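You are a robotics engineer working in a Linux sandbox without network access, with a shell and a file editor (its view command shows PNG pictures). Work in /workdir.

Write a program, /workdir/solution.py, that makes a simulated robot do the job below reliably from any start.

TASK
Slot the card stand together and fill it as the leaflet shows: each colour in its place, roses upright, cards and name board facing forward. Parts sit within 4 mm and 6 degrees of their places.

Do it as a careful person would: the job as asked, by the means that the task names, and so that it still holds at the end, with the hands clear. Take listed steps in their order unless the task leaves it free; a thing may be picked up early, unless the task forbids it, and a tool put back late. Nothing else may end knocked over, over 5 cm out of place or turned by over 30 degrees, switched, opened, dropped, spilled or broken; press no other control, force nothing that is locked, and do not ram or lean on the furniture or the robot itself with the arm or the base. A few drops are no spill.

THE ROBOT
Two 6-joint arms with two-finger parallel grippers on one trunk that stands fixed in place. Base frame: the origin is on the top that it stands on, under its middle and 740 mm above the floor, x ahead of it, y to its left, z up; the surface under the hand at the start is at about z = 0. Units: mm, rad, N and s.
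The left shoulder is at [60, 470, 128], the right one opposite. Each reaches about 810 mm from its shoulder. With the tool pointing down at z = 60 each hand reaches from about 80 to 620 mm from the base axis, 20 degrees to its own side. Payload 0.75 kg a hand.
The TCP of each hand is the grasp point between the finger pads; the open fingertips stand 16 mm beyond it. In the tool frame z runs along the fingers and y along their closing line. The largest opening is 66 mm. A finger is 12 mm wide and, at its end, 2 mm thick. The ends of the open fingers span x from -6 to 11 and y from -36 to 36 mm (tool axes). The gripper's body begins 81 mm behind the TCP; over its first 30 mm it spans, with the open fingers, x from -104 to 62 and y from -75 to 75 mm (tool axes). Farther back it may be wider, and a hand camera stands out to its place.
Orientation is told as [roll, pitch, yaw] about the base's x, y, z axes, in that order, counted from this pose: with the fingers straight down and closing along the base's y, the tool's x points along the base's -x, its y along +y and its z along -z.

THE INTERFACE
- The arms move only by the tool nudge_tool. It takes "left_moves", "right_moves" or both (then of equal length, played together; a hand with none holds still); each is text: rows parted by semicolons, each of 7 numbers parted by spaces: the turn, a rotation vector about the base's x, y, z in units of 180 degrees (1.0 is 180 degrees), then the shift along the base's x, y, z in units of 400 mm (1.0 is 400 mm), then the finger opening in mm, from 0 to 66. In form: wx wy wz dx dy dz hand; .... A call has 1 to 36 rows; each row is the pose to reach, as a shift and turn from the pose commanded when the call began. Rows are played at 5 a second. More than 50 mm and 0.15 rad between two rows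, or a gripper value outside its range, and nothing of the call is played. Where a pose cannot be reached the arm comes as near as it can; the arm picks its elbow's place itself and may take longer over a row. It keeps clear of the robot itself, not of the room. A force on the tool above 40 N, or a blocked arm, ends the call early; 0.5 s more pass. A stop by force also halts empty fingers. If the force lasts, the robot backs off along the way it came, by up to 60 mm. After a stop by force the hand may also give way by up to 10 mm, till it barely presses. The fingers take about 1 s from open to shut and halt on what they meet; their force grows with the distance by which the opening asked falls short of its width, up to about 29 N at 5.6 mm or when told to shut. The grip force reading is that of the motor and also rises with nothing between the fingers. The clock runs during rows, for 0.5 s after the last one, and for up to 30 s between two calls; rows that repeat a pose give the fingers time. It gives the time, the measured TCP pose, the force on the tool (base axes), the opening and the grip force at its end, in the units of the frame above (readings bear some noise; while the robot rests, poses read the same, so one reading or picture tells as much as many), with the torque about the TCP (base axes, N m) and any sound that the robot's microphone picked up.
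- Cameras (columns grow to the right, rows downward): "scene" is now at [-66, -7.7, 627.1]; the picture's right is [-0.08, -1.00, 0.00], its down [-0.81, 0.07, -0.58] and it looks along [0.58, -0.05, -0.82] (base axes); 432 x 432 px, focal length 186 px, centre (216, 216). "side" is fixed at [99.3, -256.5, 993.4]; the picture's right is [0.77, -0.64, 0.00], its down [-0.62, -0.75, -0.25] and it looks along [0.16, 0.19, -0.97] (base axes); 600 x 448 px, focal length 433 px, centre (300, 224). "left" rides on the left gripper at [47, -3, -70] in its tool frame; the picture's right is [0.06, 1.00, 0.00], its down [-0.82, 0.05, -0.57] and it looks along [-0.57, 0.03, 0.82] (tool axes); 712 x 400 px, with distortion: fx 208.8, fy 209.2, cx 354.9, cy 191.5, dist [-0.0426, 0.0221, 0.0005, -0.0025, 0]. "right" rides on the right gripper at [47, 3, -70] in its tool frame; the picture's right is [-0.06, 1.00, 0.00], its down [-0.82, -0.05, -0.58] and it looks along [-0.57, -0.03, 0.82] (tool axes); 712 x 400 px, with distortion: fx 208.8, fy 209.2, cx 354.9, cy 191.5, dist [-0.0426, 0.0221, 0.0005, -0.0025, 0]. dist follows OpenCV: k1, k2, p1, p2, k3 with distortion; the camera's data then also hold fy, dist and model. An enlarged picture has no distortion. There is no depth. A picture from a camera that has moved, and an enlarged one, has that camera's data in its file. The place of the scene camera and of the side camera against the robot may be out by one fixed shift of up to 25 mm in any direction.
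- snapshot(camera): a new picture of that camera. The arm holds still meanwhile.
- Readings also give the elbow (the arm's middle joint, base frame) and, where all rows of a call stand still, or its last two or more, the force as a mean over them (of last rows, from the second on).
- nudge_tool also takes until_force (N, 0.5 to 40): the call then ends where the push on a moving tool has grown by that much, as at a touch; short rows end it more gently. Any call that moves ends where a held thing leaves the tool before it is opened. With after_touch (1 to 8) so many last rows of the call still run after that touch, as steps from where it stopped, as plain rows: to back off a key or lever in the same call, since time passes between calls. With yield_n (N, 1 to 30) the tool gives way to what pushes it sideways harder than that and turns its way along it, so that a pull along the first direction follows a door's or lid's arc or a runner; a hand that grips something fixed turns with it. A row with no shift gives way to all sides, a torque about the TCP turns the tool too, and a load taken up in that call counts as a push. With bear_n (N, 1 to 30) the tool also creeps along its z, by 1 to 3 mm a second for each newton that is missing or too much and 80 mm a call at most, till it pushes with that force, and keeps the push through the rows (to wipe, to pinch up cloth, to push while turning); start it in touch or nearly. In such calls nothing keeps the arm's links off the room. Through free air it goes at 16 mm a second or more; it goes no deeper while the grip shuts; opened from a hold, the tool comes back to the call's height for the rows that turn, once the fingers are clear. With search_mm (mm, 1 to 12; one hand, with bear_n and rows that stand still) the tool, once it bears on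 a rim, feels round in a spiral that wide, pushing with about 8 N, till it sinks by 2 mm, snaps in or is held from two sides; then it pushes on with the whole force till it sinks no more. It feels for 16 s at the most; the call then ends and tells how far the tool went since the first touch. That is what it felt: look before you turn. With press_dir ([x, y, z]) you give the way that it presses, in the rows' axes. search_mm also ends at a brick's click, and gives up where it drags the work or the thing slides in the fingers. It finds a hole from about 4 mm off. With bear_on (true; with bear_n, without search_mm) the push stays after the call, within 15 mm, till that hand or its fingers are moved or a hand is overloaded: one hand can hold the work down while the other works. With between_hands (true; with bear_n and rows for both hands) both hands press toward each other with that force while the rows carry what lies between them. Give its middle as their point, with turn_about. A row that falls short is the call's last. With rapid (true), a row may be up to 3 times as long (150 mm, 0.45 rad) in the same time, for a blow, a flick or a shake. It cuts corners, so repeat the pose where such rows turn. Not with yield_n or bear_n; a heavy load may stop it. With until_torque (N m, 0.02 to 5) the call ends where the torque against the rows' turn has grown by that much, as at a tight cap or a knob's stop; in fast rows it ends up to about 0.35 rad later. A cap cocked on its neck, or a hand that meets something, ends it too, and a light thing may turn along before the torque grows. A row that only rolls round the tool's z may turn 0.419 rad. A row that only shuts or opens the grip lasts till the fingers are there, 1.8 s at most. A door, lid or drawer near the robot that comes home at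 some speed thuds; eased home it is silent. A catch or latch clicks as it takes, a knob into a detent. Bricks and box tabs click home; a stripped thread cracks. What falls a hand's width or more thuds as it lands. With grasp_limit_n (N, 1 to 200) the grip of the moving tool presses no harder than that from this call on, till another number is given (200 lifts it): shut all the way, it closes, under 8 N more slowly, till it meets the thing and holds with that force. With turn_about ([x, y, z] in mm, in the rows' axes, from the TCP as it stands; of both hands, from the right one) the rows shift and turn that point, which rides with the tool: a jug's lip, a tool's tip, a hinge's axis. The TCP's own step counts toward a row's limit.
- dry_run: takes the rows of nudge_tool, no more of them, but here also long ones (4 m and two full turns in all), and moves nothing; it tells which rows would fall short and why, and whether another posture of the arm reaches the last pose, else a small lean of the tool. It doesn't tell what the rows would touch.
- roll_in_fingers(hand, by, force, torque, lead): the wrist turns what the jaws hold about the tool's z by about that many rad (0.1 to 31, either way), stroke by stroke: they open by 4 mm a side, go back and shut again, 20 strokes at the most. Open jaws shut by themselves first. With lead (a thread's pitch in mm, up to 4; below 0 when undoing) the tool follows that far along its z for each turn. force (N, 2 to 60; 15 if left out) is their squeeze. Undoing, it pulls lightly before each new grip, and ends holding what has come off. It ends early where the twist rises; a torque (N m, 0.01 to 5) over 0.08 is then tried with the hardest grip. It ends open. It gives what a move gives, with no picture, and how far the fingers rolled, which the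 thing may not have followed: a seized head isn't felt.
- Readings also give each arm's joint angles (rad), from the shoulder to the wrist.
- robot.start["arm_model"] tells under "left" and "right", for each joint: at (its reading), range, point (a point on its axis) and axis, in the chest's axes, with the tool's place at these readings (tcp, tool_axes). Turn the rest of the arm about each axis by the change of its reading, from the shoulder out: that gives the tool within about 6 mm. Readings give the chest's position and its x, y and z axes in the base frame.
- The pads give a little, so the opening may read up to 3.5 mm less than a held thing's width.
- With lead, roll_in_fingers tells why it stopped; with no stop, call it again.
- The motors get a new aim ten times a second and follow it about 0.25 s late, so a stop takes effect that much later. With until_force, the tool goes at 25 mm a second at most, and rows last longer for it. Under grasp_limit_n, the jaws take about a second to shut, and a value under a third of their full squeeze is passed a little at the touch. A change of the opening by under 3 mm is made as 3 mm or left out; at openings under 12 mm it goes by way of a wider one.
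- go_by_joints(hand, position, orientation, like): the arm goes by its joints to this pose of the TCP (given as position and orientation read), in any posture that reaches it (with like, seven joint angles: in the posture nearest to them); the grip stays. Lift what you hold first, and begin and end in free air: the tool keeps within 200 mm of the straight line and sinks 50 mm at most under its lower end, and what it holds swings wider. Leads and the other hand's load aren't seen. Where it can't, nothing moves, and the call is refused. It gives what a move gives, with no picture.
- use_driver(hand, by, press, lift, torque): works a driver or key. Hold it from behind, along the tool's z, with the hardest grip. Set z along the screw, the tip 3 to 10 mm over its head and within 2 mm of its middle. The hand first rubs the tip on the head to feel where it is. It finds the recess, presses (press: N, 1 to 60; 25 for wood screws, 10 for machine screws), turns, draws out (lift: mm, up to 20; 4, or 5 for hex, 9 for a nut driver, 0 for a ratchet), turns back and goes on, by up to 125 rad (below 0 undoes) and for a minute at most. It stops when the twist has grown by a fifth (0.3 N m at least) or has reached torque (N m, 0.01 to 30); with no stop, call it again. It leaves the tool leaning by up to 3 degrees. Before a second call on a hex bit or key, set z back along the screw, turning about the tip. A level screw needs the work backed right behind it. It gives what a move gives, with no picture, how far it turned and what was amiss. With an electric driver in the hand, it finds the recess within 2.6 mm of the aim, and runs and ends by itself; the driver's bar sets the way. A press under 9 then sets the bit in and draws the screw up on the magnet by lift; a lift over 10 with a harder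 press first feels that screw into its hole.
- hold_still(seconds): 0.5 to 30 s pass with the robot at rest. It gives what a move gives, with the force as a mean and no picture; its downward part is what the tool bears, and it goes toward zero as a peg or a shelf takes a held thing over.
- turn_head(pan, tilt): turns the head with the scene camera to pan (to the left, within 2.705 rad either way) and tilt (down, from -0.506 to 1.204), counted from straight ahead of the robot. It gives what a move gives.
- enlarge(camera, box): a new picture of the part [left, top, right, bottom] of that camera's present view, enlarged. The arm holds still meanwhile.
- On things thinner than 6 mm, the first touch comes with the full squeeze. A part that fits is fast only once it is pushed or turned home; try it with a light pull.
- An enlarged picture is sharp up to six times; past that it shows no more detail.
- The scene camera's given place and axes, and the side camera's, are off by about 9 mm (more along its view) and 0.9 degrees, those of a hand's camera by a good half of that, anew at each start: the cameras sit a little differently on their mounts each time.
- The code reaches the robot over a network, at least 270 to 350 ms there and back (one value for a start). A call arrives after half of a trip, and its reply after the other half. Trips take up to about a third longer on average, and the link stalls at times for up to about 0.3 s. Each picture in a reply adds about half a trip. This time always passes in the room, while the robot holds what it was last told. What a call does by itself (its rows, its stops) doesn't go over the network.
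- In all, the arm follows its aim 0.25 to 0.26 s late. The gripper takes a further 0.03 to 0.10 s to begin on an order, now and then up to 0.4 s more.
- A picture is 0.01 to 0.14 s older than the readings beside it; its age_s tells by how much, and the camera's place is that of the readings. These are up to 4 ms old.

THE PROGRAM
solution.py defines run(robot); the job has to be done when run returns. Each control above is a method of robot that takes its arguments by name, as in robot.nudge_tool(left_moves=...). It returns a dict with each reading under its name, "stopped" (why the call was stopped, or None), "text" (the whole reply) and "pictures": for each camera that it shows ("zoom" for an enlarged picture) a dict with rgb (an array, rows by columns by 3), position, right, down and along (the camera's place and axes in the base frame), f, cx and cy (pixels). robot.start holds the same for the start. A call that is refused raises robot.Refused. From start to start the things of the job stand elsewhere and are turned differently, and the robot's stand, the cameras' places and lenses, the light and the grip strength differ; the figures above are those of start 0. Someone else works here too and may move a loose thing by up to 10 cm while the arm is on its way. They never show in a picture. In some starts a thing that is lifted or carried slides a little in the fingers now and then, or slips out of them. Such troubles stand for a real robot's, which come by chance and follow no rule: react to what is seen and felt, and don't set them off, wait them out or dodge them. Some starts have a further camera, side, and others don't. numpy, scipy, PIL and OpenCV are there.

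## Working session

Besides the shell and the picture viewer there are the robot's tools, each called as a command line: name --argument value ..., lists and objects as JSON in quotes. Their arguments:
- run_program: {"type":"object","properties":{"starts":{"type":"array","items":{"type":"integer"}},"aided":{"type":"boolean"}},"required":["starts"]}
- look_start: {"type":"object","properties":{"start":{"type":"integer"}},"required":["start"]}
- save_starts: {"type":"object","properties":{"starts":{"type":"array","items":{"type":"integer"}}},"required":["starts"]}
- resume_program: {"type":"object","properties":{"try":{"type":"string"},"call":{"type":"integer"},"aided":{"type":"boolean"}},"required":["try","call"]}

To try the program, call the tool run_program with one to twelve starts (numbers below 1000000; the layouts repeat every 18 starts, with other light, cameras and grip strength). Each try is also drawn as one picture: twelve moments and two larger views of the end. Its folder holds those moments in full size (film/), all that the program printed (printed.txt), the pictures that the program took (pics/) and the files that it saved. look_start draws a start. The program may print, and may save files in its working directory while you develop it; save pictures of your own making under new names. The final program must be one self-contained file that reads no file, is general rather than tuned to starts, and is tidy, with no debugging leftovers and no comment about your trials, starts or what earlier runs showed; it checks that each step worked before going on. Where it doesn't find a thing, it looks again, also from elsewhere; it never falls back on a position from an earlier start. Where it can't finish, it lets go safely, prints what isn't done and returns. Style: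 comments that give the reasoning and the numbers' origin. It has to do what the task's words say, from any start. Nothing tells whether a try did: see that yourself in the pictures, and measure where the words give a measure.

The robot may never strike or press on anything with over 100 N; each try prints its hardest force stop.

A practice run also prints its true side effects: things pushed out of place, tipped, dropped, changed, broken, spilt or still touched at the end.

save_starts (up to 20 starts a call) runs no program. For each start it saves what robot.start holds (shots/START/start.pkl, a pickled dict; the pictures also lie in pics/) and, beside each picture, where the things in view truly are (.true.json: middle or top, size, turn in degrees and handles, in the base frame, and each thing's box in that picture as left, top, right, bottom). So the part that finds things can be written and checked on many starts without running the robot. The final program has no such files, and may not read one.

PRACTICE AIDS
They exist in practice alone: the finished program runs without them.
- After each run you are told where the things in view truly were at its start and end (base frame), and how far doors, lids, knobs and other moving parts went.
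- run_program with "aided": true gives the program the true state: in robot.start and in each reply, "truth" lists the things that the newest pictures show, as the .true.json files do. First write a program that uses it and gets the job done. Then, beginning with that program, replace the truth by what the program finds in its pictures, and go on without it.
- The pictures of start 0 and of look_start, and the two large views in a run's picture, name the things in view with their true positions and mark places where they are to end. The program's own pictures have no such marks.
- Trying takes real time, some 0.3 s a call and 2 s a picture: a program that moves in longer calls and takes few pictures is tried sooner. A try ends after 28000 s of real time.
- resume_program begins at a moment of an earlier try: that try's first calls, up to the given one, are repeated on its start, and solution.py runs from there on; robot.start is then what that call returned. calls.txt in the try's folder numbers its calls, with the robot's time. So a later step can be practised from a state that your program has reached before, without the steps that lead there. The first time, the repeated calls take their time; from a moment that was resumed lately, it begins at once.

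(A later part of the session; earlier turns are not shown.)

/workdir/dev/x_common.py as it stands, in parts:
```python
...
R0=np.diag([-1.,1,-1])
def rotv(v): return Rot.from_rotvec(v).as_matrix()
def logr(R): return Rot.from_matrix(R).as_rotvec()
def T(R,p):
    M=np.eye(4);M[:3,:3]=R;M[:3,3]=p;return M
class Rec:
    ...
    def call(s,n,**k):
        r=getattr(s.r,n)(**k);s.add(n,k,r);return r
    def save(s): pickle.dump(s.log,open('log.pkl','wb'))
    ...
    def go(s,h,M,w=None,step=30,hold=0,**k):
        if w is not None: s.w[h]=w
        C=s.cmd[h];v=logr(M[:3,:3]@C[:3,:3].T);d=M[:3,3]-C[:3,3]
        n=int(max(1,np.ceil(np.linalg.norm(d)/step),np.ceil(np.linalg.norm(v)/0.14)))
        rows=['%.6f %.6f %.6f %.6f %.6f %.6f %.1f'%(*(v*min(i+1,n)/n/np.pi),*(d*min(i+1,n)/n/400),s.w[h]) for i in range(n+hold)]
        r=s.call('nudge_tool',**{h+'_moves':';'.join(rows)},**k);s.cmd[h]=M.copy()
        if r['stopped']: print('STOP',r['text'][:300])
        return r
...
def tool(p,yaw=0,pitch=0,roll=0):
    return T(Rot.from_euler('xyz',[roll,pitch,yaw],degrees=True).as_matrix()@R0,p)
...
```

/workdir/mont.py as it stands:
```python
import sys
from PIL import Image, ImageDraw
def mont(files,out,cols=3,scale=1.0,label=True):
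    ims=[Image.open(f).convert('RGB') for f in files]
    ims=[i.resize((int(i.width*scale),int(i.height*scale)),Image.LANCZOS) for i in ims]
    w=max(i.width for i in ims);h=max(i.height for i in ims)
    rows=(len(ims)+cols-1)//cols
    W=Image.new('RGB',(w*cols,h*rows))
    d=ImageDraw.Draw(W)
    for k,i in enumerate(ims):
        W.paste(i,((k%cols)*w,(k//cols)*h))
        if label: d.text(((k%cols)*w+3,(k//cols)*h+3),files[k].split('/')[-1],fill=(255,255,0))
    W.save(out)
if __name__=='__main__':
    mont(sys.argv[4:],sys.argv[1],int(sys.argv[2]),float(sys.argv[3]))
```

```bash
cd /workdir; D=$(ls -d runs/* | tail -1); ls $D; cat $D/printed.txt
```

```text
calls.txt
film
film.png
log.pkl
pics
printed.txt
solution.py
/workdir/runs/004_start0 2
t 13.066309690475464
[438. 214. 170.]
[-2.24  2.    1.97 -0.66  0.21 -0.43]
[483. 233. 180.]
[-3.08  2.98 -1.97 -0.27  0.84 -0.16]
[482. 182. 192.]
[-2.59  1.21 -1.11 -0.36  0.23 -0.36]
[188. 257. 198.]
[-1.53 -3.57  4.55 -0.21 -0.31 -0.46]
[237.  35. 183.]
[-0.92  1.27 -1.47  0.09  0.48 -0.48]
[277.  -9. 141.]
[-2.6   3.07 -2.02  0.4   1.29 -0.14]
[254. -73. 155.]
[-1.34 -5.57 -0.69 -0.31  1.2   0.12]
[ 212. -352.  100.]
[-0.44  0.19  7.62  0.02  0.98  0.62]
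[ 170. -292.  118.]
[-3.11 -4.12  1.61 -0.85  2.63  0.04]
[ 113. -311.  147.]
[-0.73 -2.48  2.19  0.57  0.02  0.37]
[ 218. -369.  108.]
[-1.62 -0.59  7.88  0.8  -0.06  0.59]
[ 395. -278.  126.]
[-4.12 -0.9   0.77  0.15 -0.23  0.78]
[ 438. -291.  142.]
[-2.92 -0.88  0.28  0.38  0.68  0.09]
[ 460. -352.  176.]
[-2.4  -1.37  0.82  0.21  1.87  0.22]
t 83.42244696617126
at [-1.8  -3.3  -0.7   0.27  1.04  0.1 ]
hold [-1.3  -2.8  -0.3   0.29  0.96 -0.01]
hold [-1.1  -2.6   0.    0.29  0.96 -0.01]
0 0.5 [279.1 -62.3 149.9] [-1.4  -2.3  -0.1   0.29  0.96 -0.01] [-3.0, -5.6, -2.7]
0 0.5 [279.2 -62.2 150. ] [-1.8  -2.2   0.    0.29  0.96 -0.01] [-2.7, -4.3, -0.7]
0 0.5 [279.6 -61.5 150.7] [-1.9  -1.5   0.7   0.26  0.91 -0.01] [-3.4, -5.9, -2.4]
0 0.5 [279.7 -61.4 150.8] [-2.3  -1.4   0.8   0.26  0.91 -0.01] [-3.3, -6.5, -1.0]
0 0.5 [280.  -61.4 150.9] [-2.5  -1.4   0.9   0.26  0.91 -0.01] [-3.0, -5.2, -1.4]
0 0.5 [280.1 -61.3 151. ] [-2.9  -1.3   1.    0.26  0.91 -0.01] [-3.5, -6.1, -1.1]
0 -0.5 [280.4 -61.4 150.6] [-2.1  -1.4   0.6   0.26  0.91 -0.01] [-2.9, -4.0, -1.8]
0 -0.5 [280.5 -61.3 150.6] [-1.5  -1.3   0.6   0.26  0.91 -0.01] [-2.2, -3.1, -0.8]
0 -0.5 [280.5 -61.3 150.6] [-1.   -1.3   0.6   0.26  0.91 -0.01] [-2.8, -2.7, -1.0]
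0 -0.5 [280.6 -61.2 150.6] [-0.4  -1.2   0.6   0.26  0.91 -0.01] [-2.4, -2.4, -1.0]
0 -0.5 [280.6 -61.2 150.6] [ 0.1  -1.2   0.6   0.26  0.91 -0.01] [-1.6, -2.6, 0.5]
0 -0.5 [280.6 -61.2 150.6] [ 0.6  -1.2   0.6   0.23  0.86 -0.07] [-0.6, -2.5, 0.4]
0 -0.5 [280.6 -61.2 150.6] [ 1.1  -1.2   0.6   0.23  0.86 -0.07] [1.2, 2.5, 1.5]
0 -0.5 [280.5 -61.2 150.4] [ 1.5  -1.2   0.4   0.23  0.86 -0.07] [1.6, 2.6, 2.5]
0 2 [280.5 -61.2 150.3] [-0.5  -1.2   0.3   0.23  0.86 -0.07] [-1.3, -2.1, -0.6]
0 2 [280.9 -61.4 150.3] [-2.1  -1.4   0.3   0.23  0.86 -0.07] [-1.7, -1.7, -1.1]
0 -2 [281.3 -61.2 150.4] [ 0.3  -1.2   0.4   0.23  0.86 -0.07] [-1.4, -3.4, 0.5]
0 -2 [280.2 -60.9 150.4] [ 1.2  -0.9   0.4   0.23  0.86 -0.07] [0.3, 0.8, 1.6]
1 0.5 [280.  -60.8 150.3] [ 1.   -1.3   0.3   0.23  0.86 -0.07] [0.1, 0.5, 0.9]
1 0.5 [279.4 -60.5 150.2] [ 0.4  -1.5   0.2   0.18  0.89 -0.07] [-1.3, -2.4, -0.5]
1 0.5 [279.3 -60.5 150.2] [ 0.3  -2.    0.2   0.18  0.89 -0.07] [-2.3, -5.8, -1.1]
1 0.5 [279.3 -60.5 150.3] [ 0.3  -2.5   0.3   0.18  0.89 -0.07] [-2.6, -4.7, -2.6]
1 0.5 [279.3 -60.4 150.4] [ 0.3  -2.9   0.4   0.18  0.89 -0.07] [-2.0, -3.3, -0.5]
1 0.5 [279.3 -60.  150.1] [ 0.3  -3.    0.1   0.18  0.89 -0.07] [-3.2, -6.5, -2.3]
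1 -0.5 [279.3 -59.9 150.1] [ 0.3  -2.4   0.1   0.18  0.89 -0.07] [-2.6, -5.3, -2.0]
1 -0.5 [279.3 -59.8 150.1] [ 0.3  -1.8   0.1   0.18  0.89 -0.07] [0.0, -1.3, 0.5]
1 -0.5 [279.3 -59.8 150. ] [ 0.3  -1.3   0.    0.18  0.89 -0.07] [-0.3, -0.7, 0.7]
1 -0.5 [279.3 -59.7 149.9] [ 0.3  -0.7  -0.1   0.18  0.89 -0.07] [0.9, 2.7, 1.9]
1 -0.5 [279.3 -59.8 149.8] [ 0.3  -0.3  -0.2   0.18  0.89 -0.07] [1.4, 3.2, 2.1]
1 -0.5 [279.1 -60.1 148.5] [ 0.1  -0.1  -1.5   0.11  0.99 -0.13] [1.6, 4.3, 2.3]
1 -0.5 [279.  -60.2 148.4] [ 0.    0.3  -1.6   0.11  0.99 -0.13] [2.3, 5.1, 1.1]
1 -0.5 [278.3 -61.5 146.6] [-0.7  -0.5  -3.4  -0.14  1.14 -0.07] [2.9, 5.9, 1.5]
1 2 [278.3 -61.5 146.6] [-0.7  -2.5  -3.4  -0.14  1.14 -0.07] [-2.5, -4.7, -2.0]
1 2 [278.5 -60.  149.2] [-0.5  -3.   -0.8   0.11  0.99 -0.13] [-2.6, -5.3, -2.3]
1 -2 [278.5 -59.9 149.2] [-0.5  -0.9  -0.8   0.11  0.99 -0.13] [1.1, 2.5, 1.9]
1 -2 [278.1 -60.6 147.8] [-0.9   0.4  -2.2  -0.09  1.11 -0.13] [2.6, 5.1, 1.5]
2 0.5 [278.1 -60.7 147.7] [-0.9   0.3  -2.8  -0.04  1.08 -0.02] [2.0, 3.3, 1.0]
2 0.5 [278.4 -60.9 147.7] [-0.6   0.1  -3.3  -0.07  1.03 -0.07] [1.4, 1.9, -0.6]
2 0.5 [278.5 -61.  147.7] [-0.5   0.   -3.8  -0.07  1.03 -0.07] [1.1, 2.4, -0.3]
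2 0.5 [278.  -61.6 147.6] [-1.   -0.6  -4.4  -0.23  1.2  -0.13] [-0.7, -0.5, -1.7]
2 0.5 [278.  -61.6 147.8] [-1.   -0.6  -4.7  -0.14  1.14 -0.13] [-0.2, -0.7, -2.2]
2 0.5 [278.1 -61.5 148. ] [-0.9  -0.5  -5.   -0.14  1.14 -0.13] [-0.8, -0.5, -1.2]
2 -0.5 [278.1 -61.5 148.1] [-0.9  -0.5  -4.4  -0.14  1.14 -0.13] [0.0, -0.5, -1.3]
2 -0.5 [278.3 -61.7 148.2] [-0.7  -0.7  -3.8  -0.14  1.14 -0.13] [-0.2, 0.9, -0.8]
2 -0.5 [278.3 -61.8 148.3] [-0.7  -0.8  -3.2  -0.14  1.14 -0.13] [0.9, 1.2, -0.6]
2 -0.5 [278.3 -61.8 148.4] [-0.7  -0.8  -2.6  -0.14  1.14 -0.13] [1.0, 3.0, 1.1]
2 -0.5 [278.3 -61.8 148.3] [-0.7  -0.8  -2.2  -0.14  1.14 -0.13] [1.5, 2.7, 1.1]
2 -0.5 [278.6 -61.3 148.3] [-0.4  -0.3  -1.7   0.01  1.05 -0.13] [1.4, 4.3, 1.2]
2 -0.5 [278.6 -61.4 148.2] [-0.4  -0.4  -1.3   0.01  1.05 -0.13] [1.8, 3.9, 1.1]
2 -0.5 [278.6 -61.5 148.1] [-0.4  -0.5  -0.9   0.01  1.05 -0.13] [2.0, 3.9, 1.8]
2 2 [278.5 -61.6 148.1] [-0.5  -0.6  -2.9   0.01  1.05 -0.13] [1.1, 3.1, 0.0]
2 2 [278.3 -62.1 148.3] [-0.7  -1.1  -4.7  -0.23  1.2  -0.13] [-0.5, -1.2, -1.5]
2 -2 [278.4 -61.8 148.4] [-0.6  -0.8  -2.6  -0.14  1.14 -0.13] [2.5, 4.4, 1.1]
2 -2 [278.6 -61.4 148. ] [-0.4  -0.4  -1.    0.11  0.99 -0.13] [2.0, 3.7, 2.3]
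t 136.38456082344055
```

```bash
cd /workdir && P=runs/004_start0/pics; ls $P/*.png | xargs -n1 basename | tr '\n' ' '; python3 mont.py pics/a.png 3 0.9 $(ls $P/*_left.png | tail -6) $(ls $P/*_right.png | tail -8)
```

```text
000_left.png 000_right.png 000_scene.png 000_side.png 004_zoom.png 005_zoom.png 006_zoom.png 007_zoom.png 008_zoom.png 009_zoom.png 010_zoom.png 011_zoom.png 012_zoom.png 015_left.png 016_zoom.png 018_left.png 019_zoom.png 022_left.png 023_zoom.png 025_left.png 026_zoom.png 029_left.png 030_zoom.png 032_left.png 033_zoom.png 037_right.png 038_zoom.png 041_right.png 042_zoom.png 045_right.png 046_zoom.png 048_right.png 049_zoom.png 052_right.png 053_zoom.png 055_right.png 056_zoom.png 059_right.png 060_zoom.png 062_right.png 063_zoom.png 
```

View /workdir/pics/a.png

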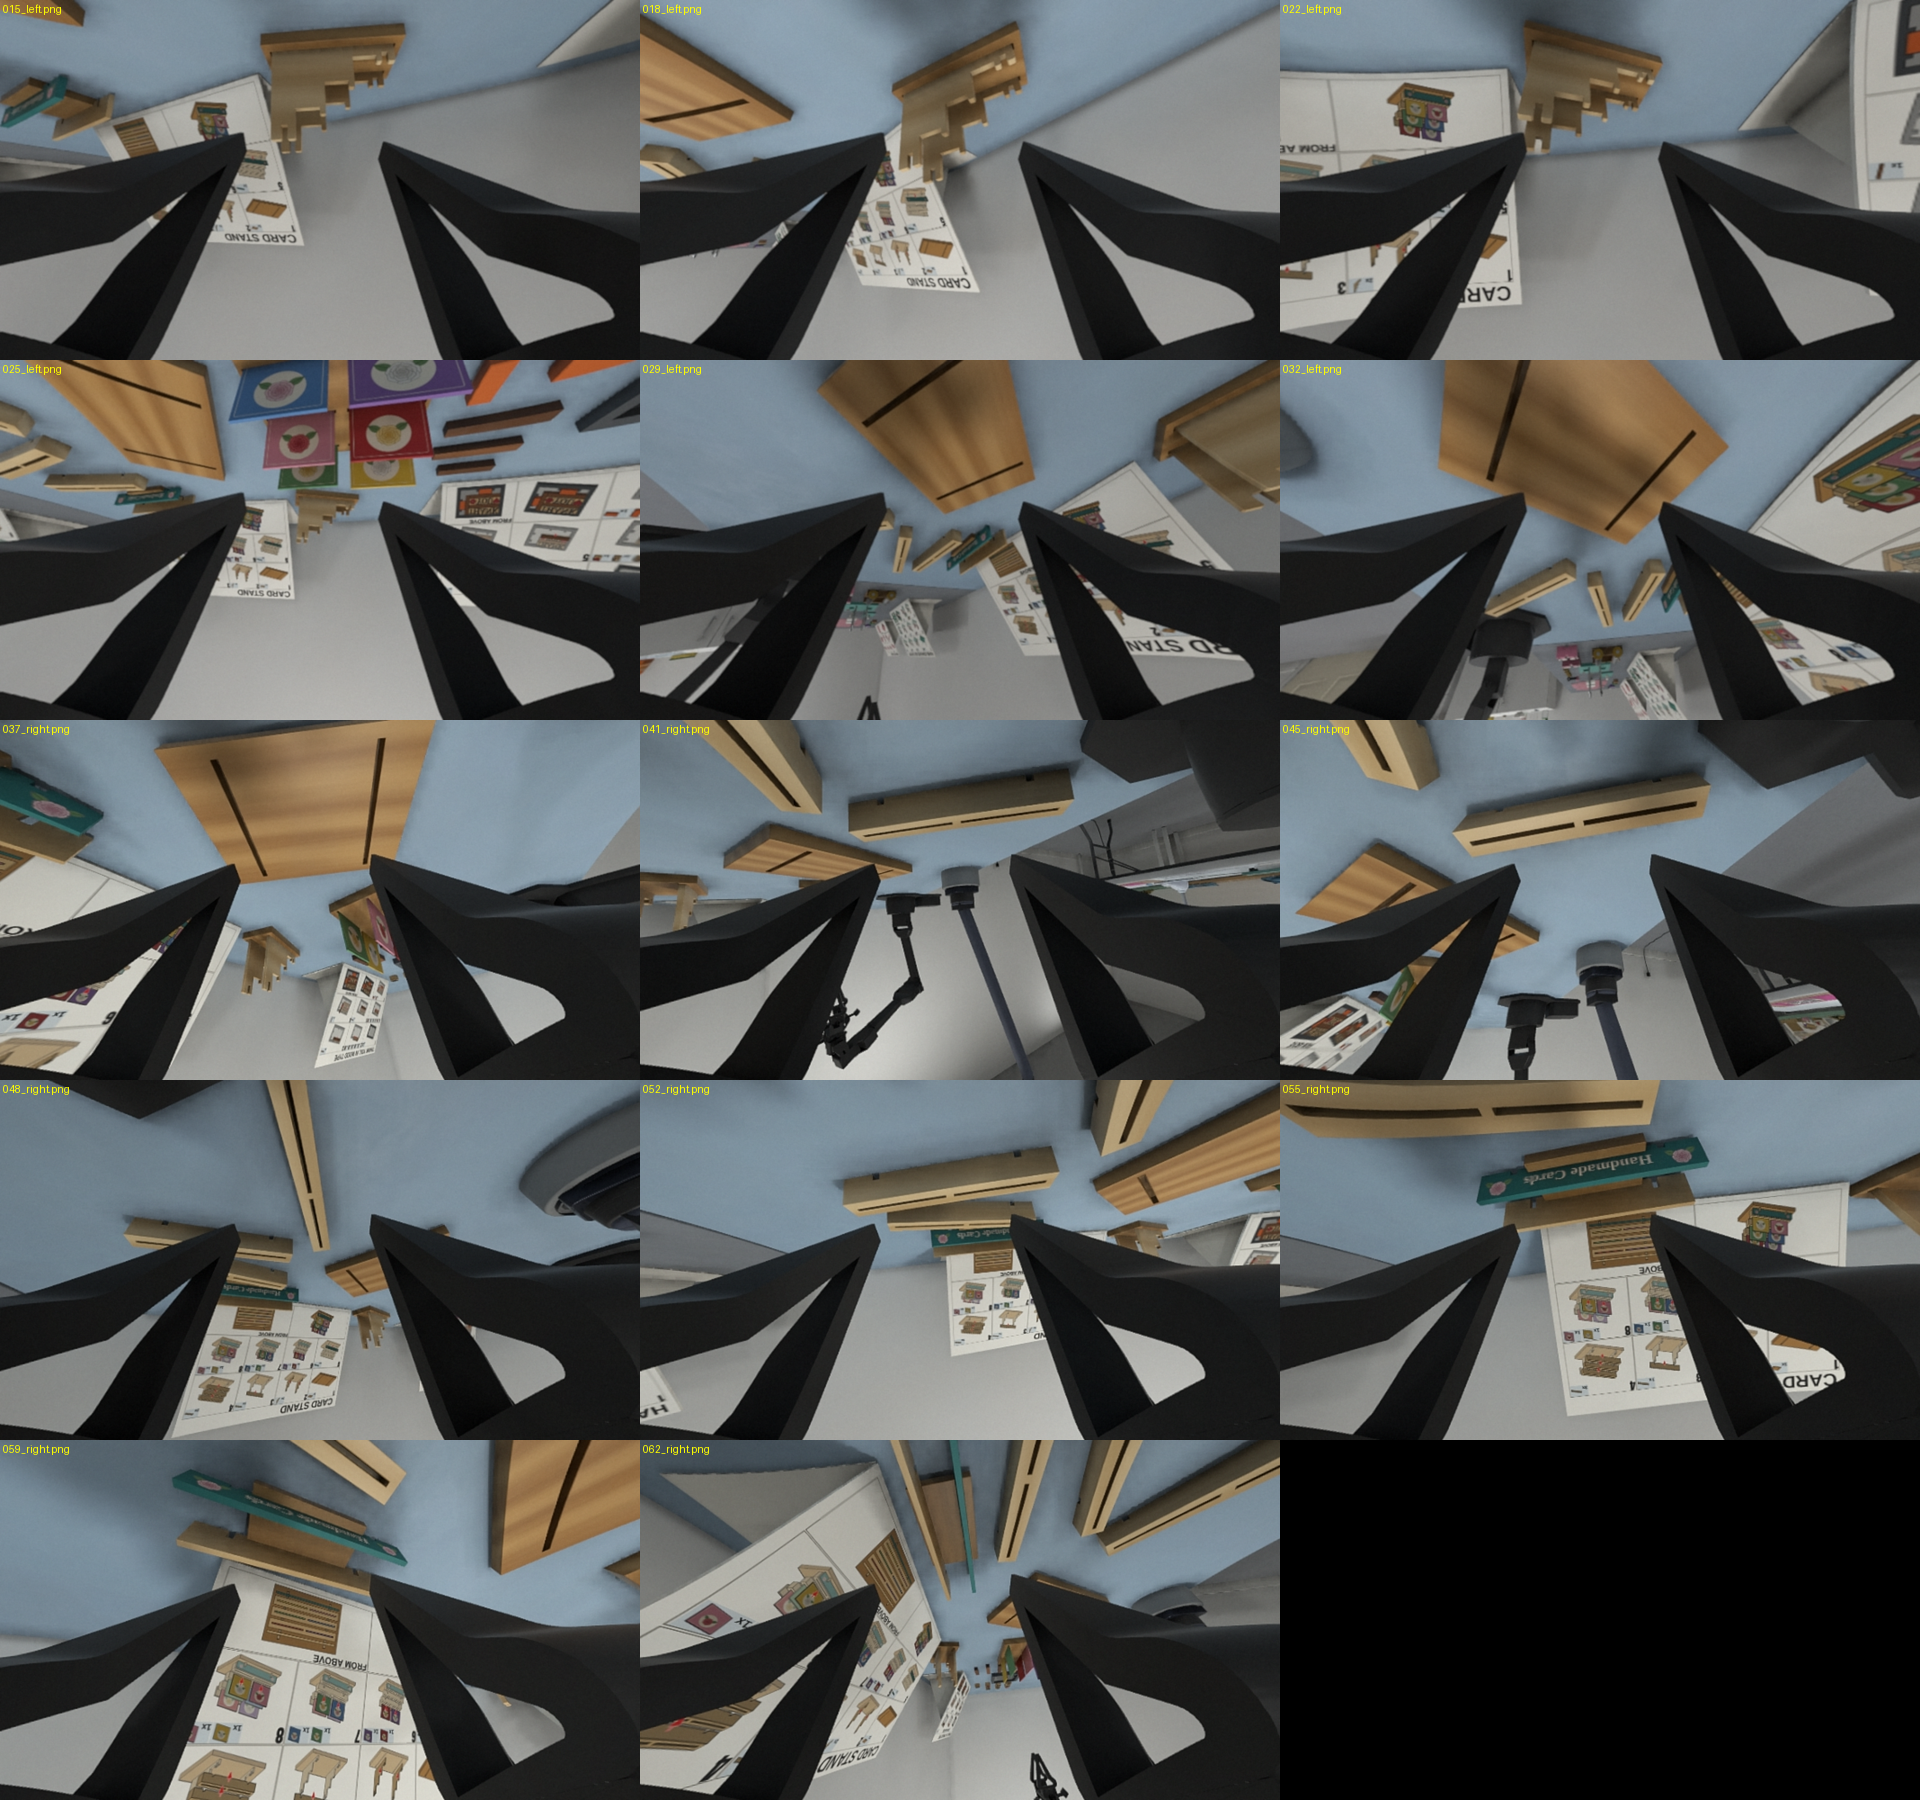

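```bash
cd /workdir && P=runs/004_start0/pics; python3 - <<'EOF'
from PIL import Image
P='runs/004_start0/pics/'
W=Image.new('RGB',(1780,1500))
for k,n in enumerate(['016','019','042','046','056','060']):
    W.paste(Image.open(P+n+'_zoom.png').rotate(180).resize((890,500),Image.LANCZOS),((k%2)*890,(k//2)*500))
W.save('pics/a.png')
EOF
```

```text
(no output)
```

View /workdir/pics/a.png

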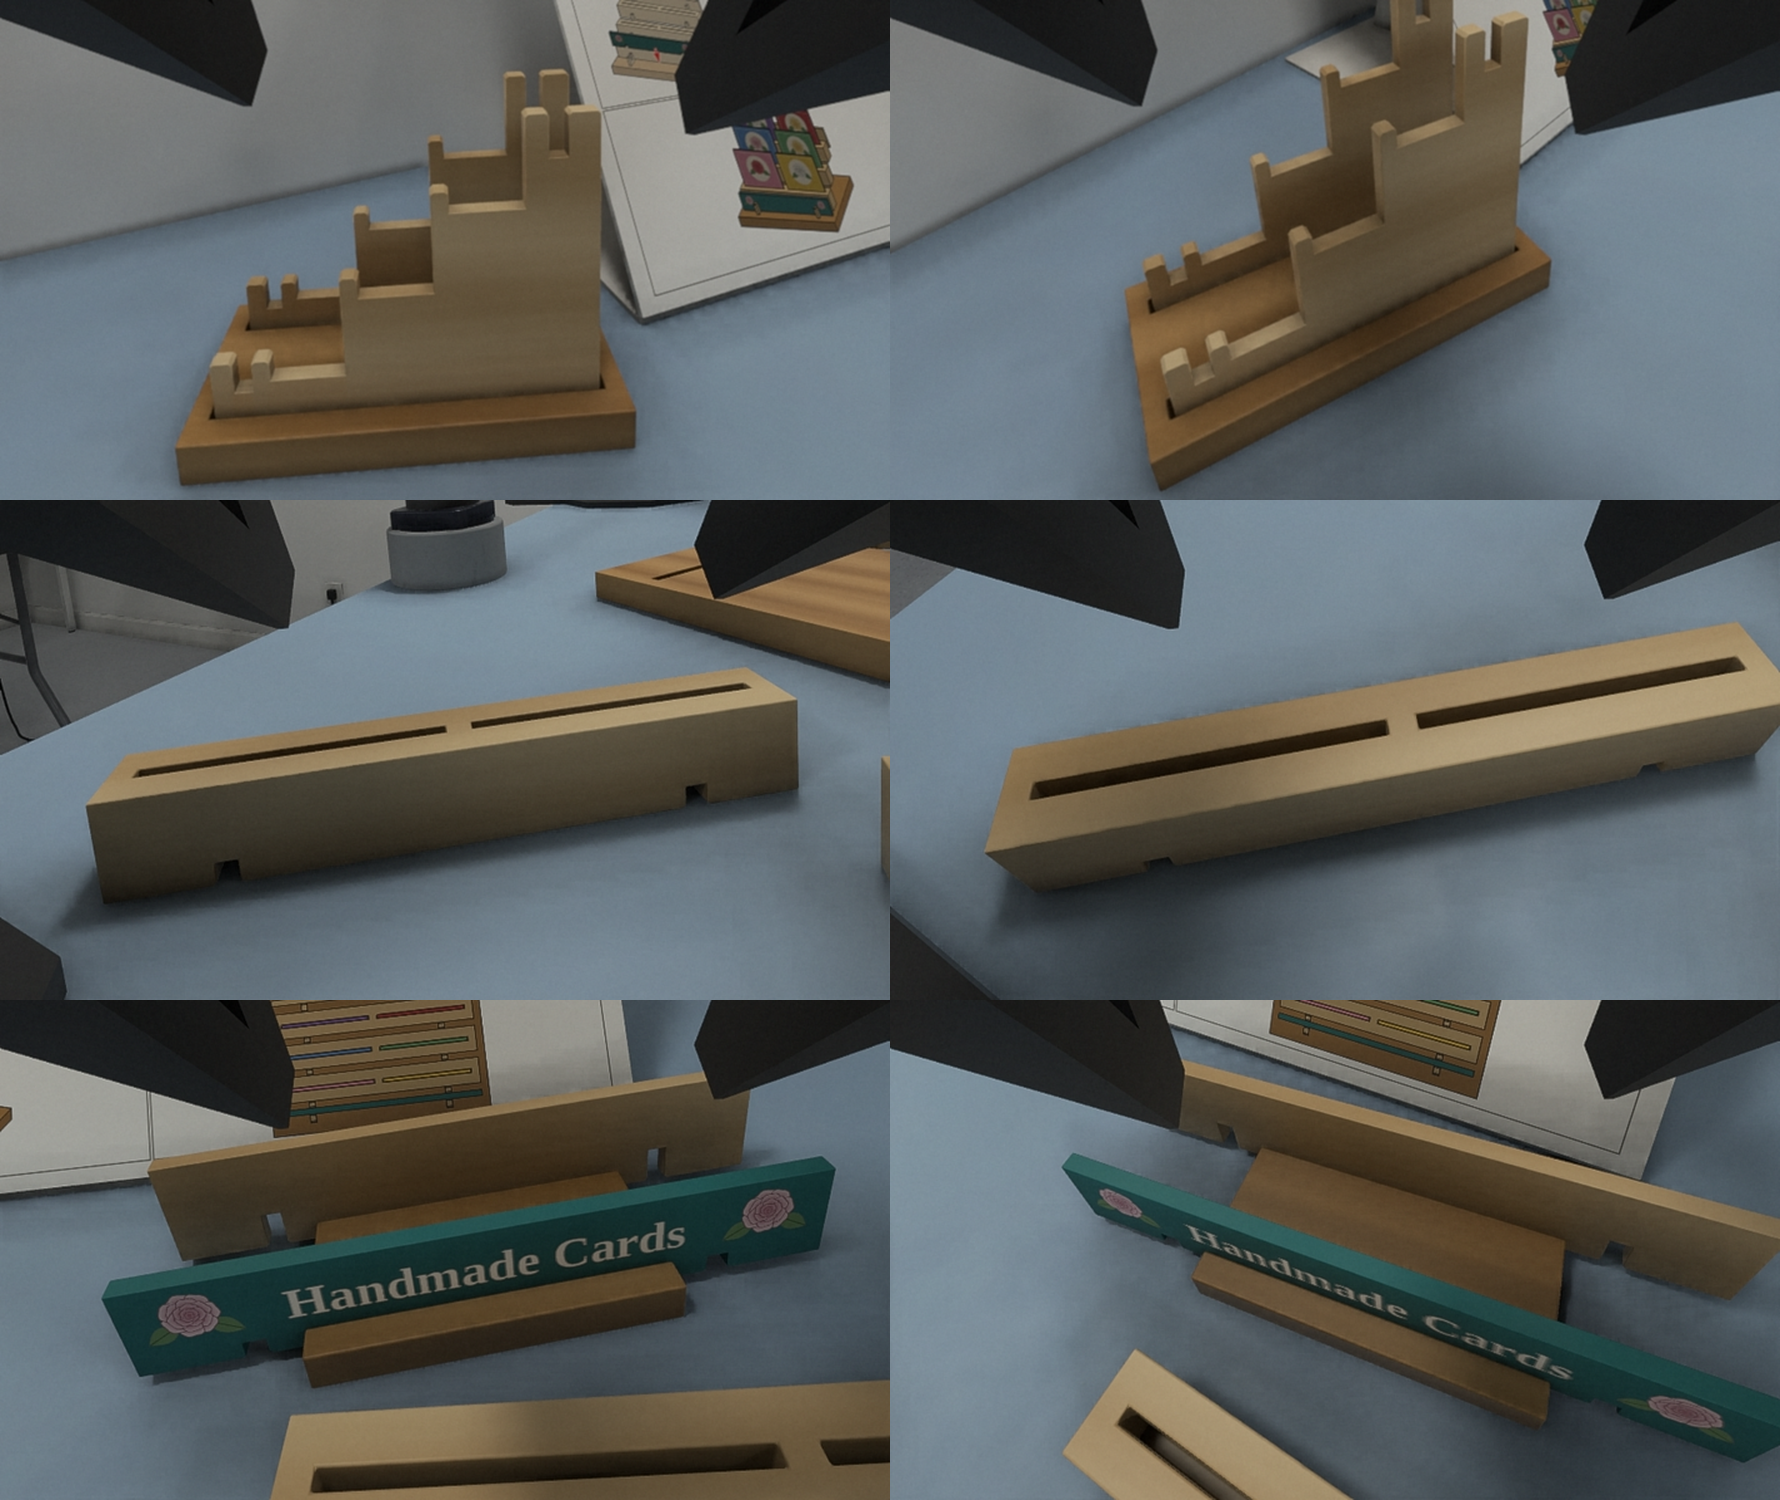

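```bash
cd /workdir && cat > dev/kin.py <<'EOF'
import numpy as np
from scipy.spatial.transform import Rotation as Rot
UP=np.hypot(300,60);A0=np.arctan2(60,300);FO=300.;WR=199.8
def Rx(a): return Rot.from_rotvec([a,0,0]).as_matrix()
def Ry(a): return Rot.from_rotvec([0,a,0]).as_matrix()
def Rz(a): return Rot.from_rotvec([0,0,a]).as_matrix()
def fk(q,side):
    # side +1 left, -1 right ; q as read (6)
    h=-side*q[0]
    S=np.array([60,470*side,128.])
    Rh=Rz(h);E=S+Rh@Ry(q[1]+A0)@[0,0,UP];Rf=Rh@Ry(q[1]+q[2]);W=E+Rf@[0,0,FO]
    Rt=Rf@Rz(-side*q[3])@Ry(q[4])@Rz(-side*q[5])
    M=np.eye(4);M[:3,:3]=Rt;M[:3,3]=W+WR*Rt[:,2];return M
def ik(M,side):
    S=np.array([60,470*side,128.]);W=M[:3,3]-WR*M[:3,2]-S
    h=np.arctan2(W[1],W[0]);r=np.hypot(W[0],W[1]);D=np.linalg.norm(W)
    a=np.arctan2(r,W[2]);b=np.arccos((UP**2+D*D-FO**2)/(2*UP*D));c=np.arccos((FO**2+D*D-UP**2)/(2*FO*D))
    q1=a-b-A0;q2=a+c-q1
    Rw=(Rz(h)@Ry(q1+q2)).T@M[:3,:3]
    e=Rot.from_matrix(Rw).as_euler('ZYZ')
    return np.array([-side*h,q1,q2,-side*e[0],e[1],-side*e[2]])
EOF
cat > dev/an1.py <<'EOF'
import sys;sys.path.insert(0,'dev')
from x_common import *;from kin import *
np.set_printoptions(suppress=True,linewidth=200,precision=4)
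L=pickle.load(open(sys.argv[1]+'/log.pkl','rb'))
def pose(d,h): return T(Rot.from_euler('xyz',d[h+'_orientation']).as_matrix()@R0,d[h+'_position'])
cmd={h:pose(L[0][2],h) for h in('left','right')}
k=0
for n,a,d,t in L:
    for h,side in(('left',1),('right',-1)):
        if h+'_moves' in a or n=='start':
            if n!='start':
                r=np.array(a[h+'_moves'].split(';')[-1].split(),float)
                cmd[h]=T(rotv(r[:3]*np.pi)@cmd[h][:3,:3],cmd[h][:3,3]+r[3:6]*400)
            q=np.delete(d[h+'_joint angles'],2);P=pose(d,h)
            k+=1
            if k<24: print(h,q,'ik-q',((ik(P,side)-q)*1000).round(1),'cmd-q',((ik(cmd[h],side)-ik(P,side))*1000).round(1))
            elif k<50: print(((ik(P,side))*1000).round(1),'cmd-q',((ik(cmd[h],side)-ik(P,side))*1000).round(1))
EOF
python3 dev/an1.py runs/004_start0
```

```text
left [0.735 0.22  1.33  0.    1.609 0.728] ik-q [-0.3 -1.5  1.6 -0.9 -0.6  1.6] cmd-q [0. 0. 0. 0. 0. 0.]
right [0.897 0.227 1.319 0.    1.613 0.892] ik-q [ 0.7 -1.8  2.5 -1.  -0.9  2.6] cmd-q [0. 0. 0. 0. 0. 0.]
right [-0.22  -0.321  1.548  0.014  1.918 -0.213] ik-q [ 0.6 -1.1  1.8  0.3 -0.1 -0.5] cmd-q [ 14.   -0.8  10.1 -14.3 -13.3   8.1]
left [-0.22  -0.309  1.548  0.014  1.92  -0.215] ik-q [-0.6 -1.7  1.5 -1.6 -0.3  0.6] cmd-q [ 15.3 -12.2  10.5 -12.4 -15.2   9. ]
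left [ 0.684 -0.04   1.977 -0.4    0.55   0.604] ik-q [-0.2 -1.4  2.1  1.1 -1.9 -0.5] cmd-q [  8.3  14.7 -10.5 -32.5   7.8  32.5]
left [ 0.429  0.113  1.693  0.255  0.85  -0.478] ik-q [ 0.4 -1.5  0.8  0.3  0.6  1.7] cmd-q [  9.    5.4 -11.5 -18.3  -8.5  16.3]
left [ 0.674  0.307  1.325 -0.204  1.208  0.625] ik-q [ 0.5 -2.1  3.6 -0.7 -3.5  1.4] cmd-q [  2.4  11.2 -19.7  -9.5  10.8   7.4]
left [ 1.447 -0.522  2.241 -0.541  1.283  1.384] ik-q [ 0.5  0.1  1.3 -1.9 -0.4  2.7] cmd-q [-12.9  -4.4  16.2   4.3  -9.4  -0.9]
left [ 1.204  0.141  1.588 -0.052  1.054  0.168] ik-q [ 0.8 -0.4  2.  -1.5 -0.5  0.6] cmd-q [  3.9   2.   -6.3 -12.8   0.7  15.1]
left [ 1.108  0.483  1.192  0.106  1.312 -0.483] ik-q [ 0.3 -0.7  0.3  0.1  0.4  1. ] cmd-q [  5.1   1.9  -9.1 -18.6  -9.9   8.6]
left [ 0.461 -0.234  1.489  0.01   1.895  0.457] ik-q [-0.1 -0.9  0.6 -0.6 -1.3  1.9] cmd-q [  2.7 -14.2   3.6  -9.4   3.8   4.8]
right [ 1.114  0.112  1.702 -0.002  1.063  0.065] ik-q [-0.7 -1.9  1.9 -0.1  0.1  2. ] cmd-q [ 11.7   9.3 -11.9 -22.6 -11.2  20.1]
right [ 0.007 -0.182  2.433  0.632  1.47  -2.44 ] ik-q [-1.  -1.5  2.1 -0.3  0.2  1.1] cmd-q [ -4.4   6.1  20.3   6.3 -38.2 -21.8]
right [ 0.815 -0.459  2.398  0.225  1.213 -1.443] ik-q [ 1.2 -1.2  1.5  0.7  0.3  0.9] cmd-q [ 26.  -10.4  10.4 -22.2 -48.   25.5]
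right [ 1.621 -0.841  2.536 -0.323  1.25   1.077] ik-q [ 2.  -2.2  2.7 -1.8 -0.2  3. ] cmd-q [-5.4 22.2 -2.7 -1.  -8.8  4.2]
right [ 1.218 -0.944  2.806 -0.733  0.993  1.361] ik-q [ 0.  -4.2  2.9 -0.5 -0.6  1. ] cmd-q [ -0.5  41.8  14.1 -25.1 -24.   44. ]
right [ 0.693 -0.105  2.142 -0.506  0.73   0.998] ik-q [ 1.5 -0.7  2.7 -3.8 -2.2  4.2] cmd-q [ -3.2  17.5 -18.2  -0.7   9.1   7.9]
right [ 0.429  0.105  1.744  0.033  1.112 -0.108] ik-q [ 1.1 -1.3 -0.1 -0.6 -1.   2.3] cmd-q [  4.8   5.   -4.8 -13.4  -8.5  10.1]
right [ 0.11   0.173  1.566  0.375  1.407 -1.522] ik-q [-1.7 -0.7  0.   1.8  0.4 -1. ] cmd-q [  6.1 -11.9  17.8  -4.8 -39.3  -3.7]
right [1.07  0.374 1.321 0.017 1.454 0.019] ik-q [ 0.5 -2.9  1.5  1.2 -1.4  0.4] cmd-q [  7.8  10.  -18.  -18.2   3.4  11.7]
right [1.07  0.377 1.312 0.017 1.456 0.021] ik-q [ 0.3 -2.2  2.7  0.2 -0.3  0.3] cmd-q [  7.1   7.1 -11.5 -17.2   0.8   8.8]
right [1.07  0.377 1.312 0.017 1.456 0.021] ik-q [ 0.2 -1.7  1.7  0.2  0.3  0.2] cmd-q [  6.2   7.5 -11.9 -17.2   0.7   8. ]
right [1.07  0.38  1.306 0.017 1.461 0.021] ik-q [ 0.6 -2.1  1.2 -0.8 -0.9  0.8] cmd-q [  4.9   5.8  -6.7 -16.2  -2.7   6.5]
[1070.5  378.3 1306.2   16.2 1460.7   21.7] cmd-q [  4.    6.2  -7.1 -16.2  -2.8   5.6]
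[1070.   378.8 1305.1   16.2 1461.3   21.2] cmd-q [  3.6   6.6  -7.3 -16.2  -2.9   5.2]
[1069.9  379.3 1304.1   16.2 1461.9   21.1] cmd-q [  2.8   7.   -7.6 -16.2  -3.    4.3]
[1069.2  379.6 1304.8   16.2 1460.8   20.4] cmd-q [  4.4   5.7  -7.1 -16.2  -2.3   6. ]
[1069.1  380.1 1304.1   16.2 1461.1   20.3] cmd-q [  5.4   4.4  -4.9 -16.2  -3.1   7. ]
[1069.1  380.1 1304.1   16.2 1461.1   20.3] cmd-q [  6.4   3.5  -3.6 -16.2  -3.6   7.9]
[1069.   380.6 1303.3   16.2 1461.3   20.3] cmd-q [  7.4   2.2  -1.5 -16.2  -4.4   9. ]
[1069.   380.6 1303.3   16.2 1461.3   20.3] cmd-q [  8.3   1.3  -0.1 -16.2  -4.8   9.9]
[1069.5  380.6 1303.3   15.2 1461.3   21.8] cmd-q [  8.8   0.4   1.3 -15.2  -5.3   9.3]
[1069.5  380.6 1303.3   15.2 1461.3   21.8] cmd-q [  9.8  -0.4   2.6 -15.2  -5.8  10.3]
[1069.6  380.5 1304.1   15.2 1460.6   22. ] cmd-q [ 10.6  -1.2   3.1 -15.2  -5.6  11. ]
[1069.6  380.6 1304.4   15.2 1460.3   22. ] cmd-q [  6.8   2.2  -2.5 -15.2  -3.3   7.2]
[1068.7  380.6 1304.3   15.2 1460.4   21. ] cmd-q [  4.    5.6  -7.8 -15.2  -1.4   4.4]
[1068.1  381.9 1301.9   15.2 1461.4   20.5] cmd-q [  8.3   0.8  -0.1 -15.2  -4.5   8.7]
[1070.5  381.  1303.4   15.2 1460.8   22.9] cmd-q [  9.7  -1.6   3.8 -15.2  -5.8  10.1]
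[1071.   381.  1303.7   15.2 1460.5   23.3] cmd-q [  9.7  -0.    1.  -15.2  -4.6  10.2]
[1072.4  381.7 1303.    15.2 1461.5   24.8] cmd-q [  8.8   0.9  -0.8 -15.2  -4.7   9.2]
[1072.6  381.5 1303.3   15.2 1461.4   25. ] cmd-q [  9.1   2.7  -3.6 -15.2  -3.7   9.6]
[1072.6  381.5 1303.    15.2 1461.7   25. ] cmd-q [  9.6   4.3  -5.8 -15.2  -3.1  10.1]
[1072.7  381.7 1302.2   15.2 1462.2   25.1] cmd-q [ 10.    5.7  -7.6 -15.2  -2.7  10.5]
[1073.1  383.1 1301.1   15.2 1462.    25.5] cmd-q [ 10.1   5.9  -8.9 -15.2  -1.5  10.5]
[1073.2  383.5 1300.6   15.2 1462.2   25.6] cmd-q [  9.5   3.9  -5.9 -15.2  -2.6   9.9]
[1073.3  383.8 1300.1   15.2 1462.4   25.7] cmd-q [  8.9   2.   -2.9 -15.2  -3.7   9.3]
[1073.3  383.8 1300.3   15.2 1462.1   25.7] cmd-q [  8.4   0.4  -0.6 -15.2  -4.3   8.8]
[1073.4  384.2 1300.1   15.2 1461.9   25.8] cmd-q [  7.8  -1.6   2.1 -15.2  -5.1   8.2]
[1073.3  383.9 1300.9   15.2 1461.4   25.7] cmd-q [  7.4  -2.9   3.8 -15.2  -5.5   7.8]
```

```bash
cd /workdir && cat > dev/an2.py <<'EOF'
import sys;sys.path.insert(0,'dev')
from x_common import *;from kin import *
np.set_printoptions(suppress=True,linewidth=200,precision=3)
L=pickle.load(open(sys.argv[1]+'/log.pkl','rb'))
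def pose(d,h): return T(Rot.from_euler('xyz',d[h+'_orientation']).as_matrix()@R0,d[h+'_position'])
def jac(q,side):
    M=fk(q,side);J=np.zeros((6,6))
    for j in range(6):
        d=np.zeros(6);d[j]=1e-5;N=fk(q+d,side)
        J[:3,j]=(N[:3,3]-M[:3,3])/1e-2;J[3:,j]=logr(N[:3,:3]@M[:3,:3].T)/1e-5
    return J
cmd={h:pose(L[0][2],h) for h in('left','right')}
for h in cmd: cmd[h][:3,:3]=R0
X=[];Y=[]
for n,a,d,t in L:
    for h,side in(('right',-1),('left',1)):
        if h+'_moves' in a or n=='start':
            if n!='start':
                r=np.array(a[h+'_moves'].split(';')[-1].split(),float)
                cmd[h]=T(rotv(r[:3]*np.pi)@cmd[h][:3,:3],cmd[h][:3,3]+r[3:6]*400)
            q=ik(pose(d,h),side);e=ik(cmd[h],side)-q
            tau=jac(q,side).T@np.r_[d[h+'_force'],d[h+'_torque']]
            X.append(e*1000);Y.append(tau)
X=np.array(X);Y=np.array(Y)
import PIL.Image,PIL.ImageDraw
W=PIL.Image.new('RGB',(1500,800),'white');D=PIL.ImageDraw.Draw(W)
for j in range(6):
    ox,oy=(j%3)*500+250,(j//3)*400+200;sx=240/abs(X[:,j]).max();sy=190/abs(Y[:,j]).max()
    D.line([ox-240,oy,ox+240,oy],fill='gray');D.line([ox,oy-190,ox,oy+190],fill='gray');D.text((ox-240,oy-190),'j%d xmax %.1f ymax %.2f'%(j,abs(X[:,j]).max(),abs(Y[:,j]).max()),fill='black')
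    for k,(x,y) in enumerate(zip(X[:,j],Y[:,j])): D.ellipse([ox+x*sx-2,oy-y*sy-2,ox+x*sx+2,oy-y*sy+2],fill='red' if k<20 else 'blue')
W.save('pics/a.png')
for s in range(18):
    d=pickle.load(open(f'shots/{s}/start.pkl','rb'));print(d['left_position'],d['left_orientation'],d['right_position'],d['right_orientation'],d['head pan, tilt'],d['pictures']['scene']['position'],d['pictures']['scene']['f'],d['pictures']['left']['f'],d['pictures']['left']['rgb'].shape)
EOF
python3 dev/an2.py runs/004_start0
```

```text
[371.9, 188.5, 214.3] [0.012, 0.012, -0.005] [323.2, -140.2, 214.5] [-0.014, 0.01, 0.003] [-0.08, 0.955] [-66.   -7.7 627.1] 185.9 208.8 (400, 712, 3)
[347.1, 60.0, 213.8] [0.014, 0.01, -0.005] [310.3, -167.5, 245.1] [-0.011, 0.009, 0.002] [-0.171, 1.066] [-77.6 -14.3 617.2] 182.8 208.8 (400, 712, 3)
[324.1, 139.9, 263.0] [0.012, 0.01, -0.004] [307.8, -172.1, 270.1] [-0.009, 0.009, 0.004] [-0.147, 1.114] [-82.  -11.5 613.4] 173.8 208.8 (400, 712, 3)
[338.7, 97.7, 252.6] [0.01, 0.012, -0.007] [315.0, -159.7, 215.0] [-0.011, 0.009, 0.005] [-0.044, 0.984] [-68.5  -4.  624.5] 179.7 208.8 (400, 712, 3)
[309.5, 169.3, 258.5] [0.011, 0.012, -0.003] [339.7, -94.0, 214.0] [-0.014, 0.011, 0.005] [0.014, 0.923] [-63.    1.4 630.1] 214.1 208.8 (400, 712, 3)
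[351.5, 27.8, 212.2] [0.014, 0.009, -0.005] [326.0, -261.2, 260.7] [-0.009, 0.012, 0.004] [-0.173, 0.901] [-62.5 -16.9 632.4] 203.3 208.8 (400, 712, 3)
[370.4, 191.9, 214.3] [0.012, 0.012, -0.004] [320.5, -146.8, 246.9] [-0.012, 0.011, 0.005] [-0.007, 1.087] [-78.5  -0.6 615.5] 161.7 208.8 (400, 712, 3)
[376.5, 390.2, 257.1] [0.002, 0.014, -0.002] [395.6, -470.8, 203.3] [-0.002, 0.014, 0.002] [0.222, 1.03] [-74.9  19.3 620.3] 185.0 208.8 (400, 712, 3)
[344.1, 74.5, 214.0] [0.012, 0.009, -0.004] [315.4, -157.9, 215.1] [-0.009, 0.009, 0.007] [-0.063, 1.011] [-71.   -5.7 622.1] 208.1 208.8 (400, 712, 3)
[333.9, 112.0, 214.6] [0.014, 0.009, -0.007] [274.2, -90.8, 260.7] [-0.012, 0.007, 0.003] [-0.044, 0.935] [-64.2  -4.2 629. ] 165.7 208.8 (400, 712, 3)
[335.2, 109.2, 214.6] [0.01, 0.009, -0.005] [369.9, -192.0, 215.1] [-0.011, 0.011, 0.005] [-0.119, 1.007] [-71.2 -10.6 622.3] 196.7 208.8 (400, 712, 3)
[327.8, 130.8, 245.5] [0.014, 0.009, -0.003] [396.0, -471.0, 242.3] [-0.002, 0.014, 0.002] [-0.049, 0.927] [-63.4  -4.8 629.8] 192.9 208.8 (400, 712, 3)
[319.9, 148.9, 270.2] [0.011, 0.009, -0.002] [342.0, -86.1, 213.9] [-0.01, 0.009, 0.004] [0.026, 1.08] [-77.8   2.2 616.1] 183.6 208.8 (400, 712, 3)
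[375.7, 340.9, 277.1] [0.005, 0.012, -0.002] [349.3, -49.1, 213.4] [-0.014, 0.01, 0.004] [0.059, 1.031] [-73.1   5.1 620.2] 184.4 208.8 (400, 712, 3)
[307.0, 284.7, 315.5] [0.009, 0.007, -0.002] [395.4, -468.8, 203.2] [0.002, 0.014, 0.0] [0.218, 1.103] [-81.9  17.3 614.2] 200.8 208.8 (400, 712, 3)
[288.3, -6.4, 213.6] [0.016, 0.007, -0.005] [383.9, -423.4, 249.9] [-0.004, 0.012, 0.004] [-0.248, 0.874] [-61.9 -24.9 635.1] 164.7 208.8 (400, 712, 3)
[331.2, 120.4, 214.8] [0.013, 0.009, -0.005] [305.6, -175.9, 244.6] [-0.012, 0.009, 0.0] [-0.014, 1.103] [-80.1  -1.1 614.3] 198.1 208.8 (400, 712, 3)
[332.1, 117.3, 214.8] [0.011, 0.009, -0.007] [305.0, -177.2, 266.9] [-0.012, 0.009, 0.002] [-0.04, 1.084] [-78.1  -3.3 615.8] 170.9 208.8 (400, 712, 3)
```

View /workdir/pics/a.png

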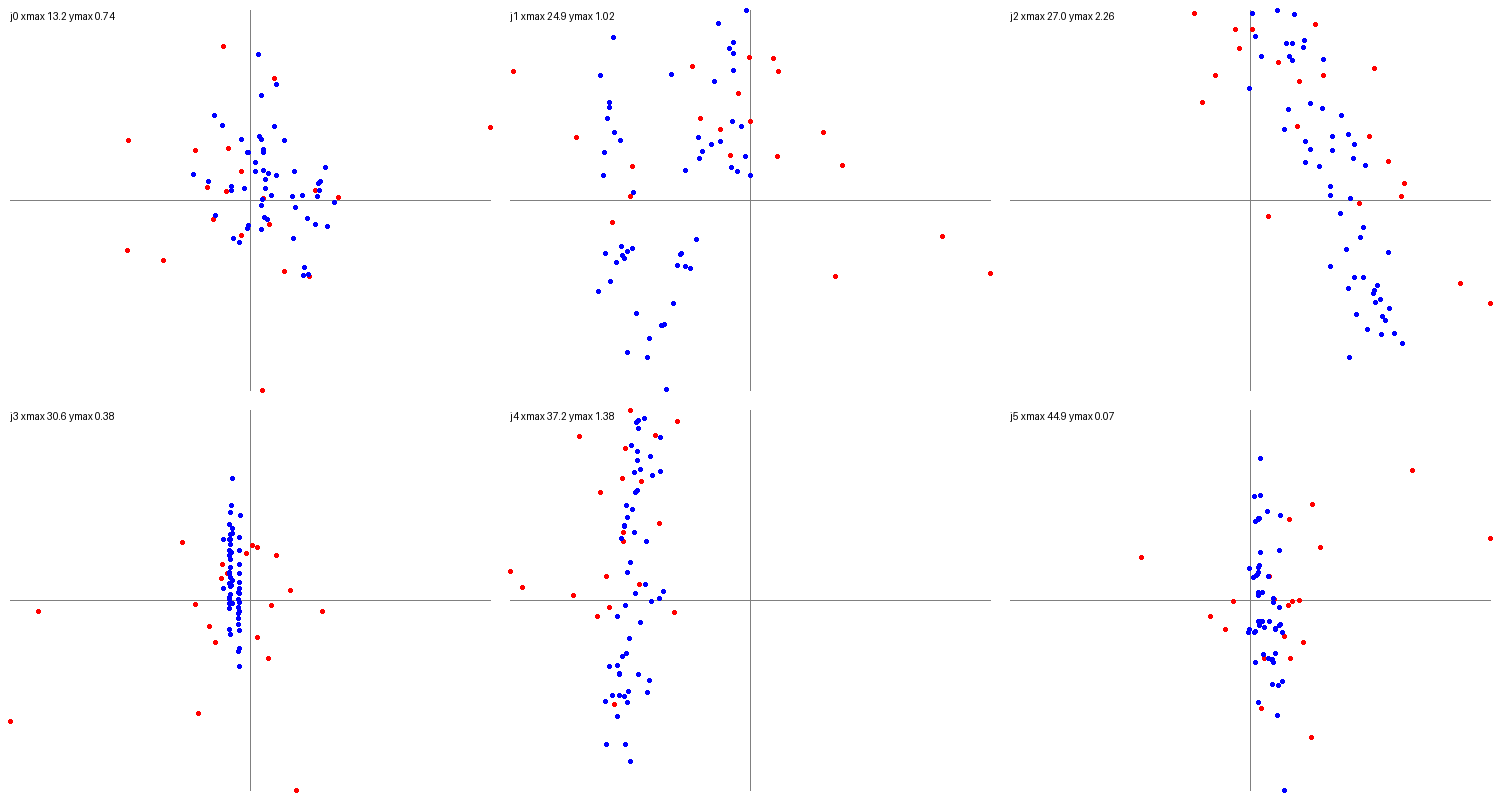

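```bash
cd /workdir && sed -i 's/A0=np.arctan2(60,300)/A0=0.1960/; s/WR=199.8/WR=200./' dev/kin.py && cat > dev/x2.py <<'EOF'
def run(robot):
    s=Rec(robot);t0=time.time()
    for h in s.cmd: s.cmd[h][:3,:3]=R0
    s.go('left',tool([300,520,330]))
    out=[]
    for M in [tool([260,-40,170],60),tool([300,-250,150],-10,-30)]:
        s.go('right',M);q0=ik(M,-1)
        seq=list(range(0,8))+list(range(8,-8,-1))+list(range(-8,3))
        for k in seq:
            q=q0+k*np.array([3,3,3,6,6,6])*1e-3
            s.go('right',fk(q,-1));out.append((q,ik(s.pose('right'),-1),np.delete(s.last['right_joint angles'],2),s.last['right_force']))
        for k in range(4):
            s.call('hold_still',seconds=2);out.append((q,ik(s.pose('right'),-1),np.delete(s.last['right_joint angles'],2),s.last['right_force']))
    pickle.dump(out,open('out.pkl','wb'))
    print('t',t0,time.time())
EOF
cat dev/x_common.py dev/kin.py dev/x2.py > solution.py
```

```text
(no output)
```

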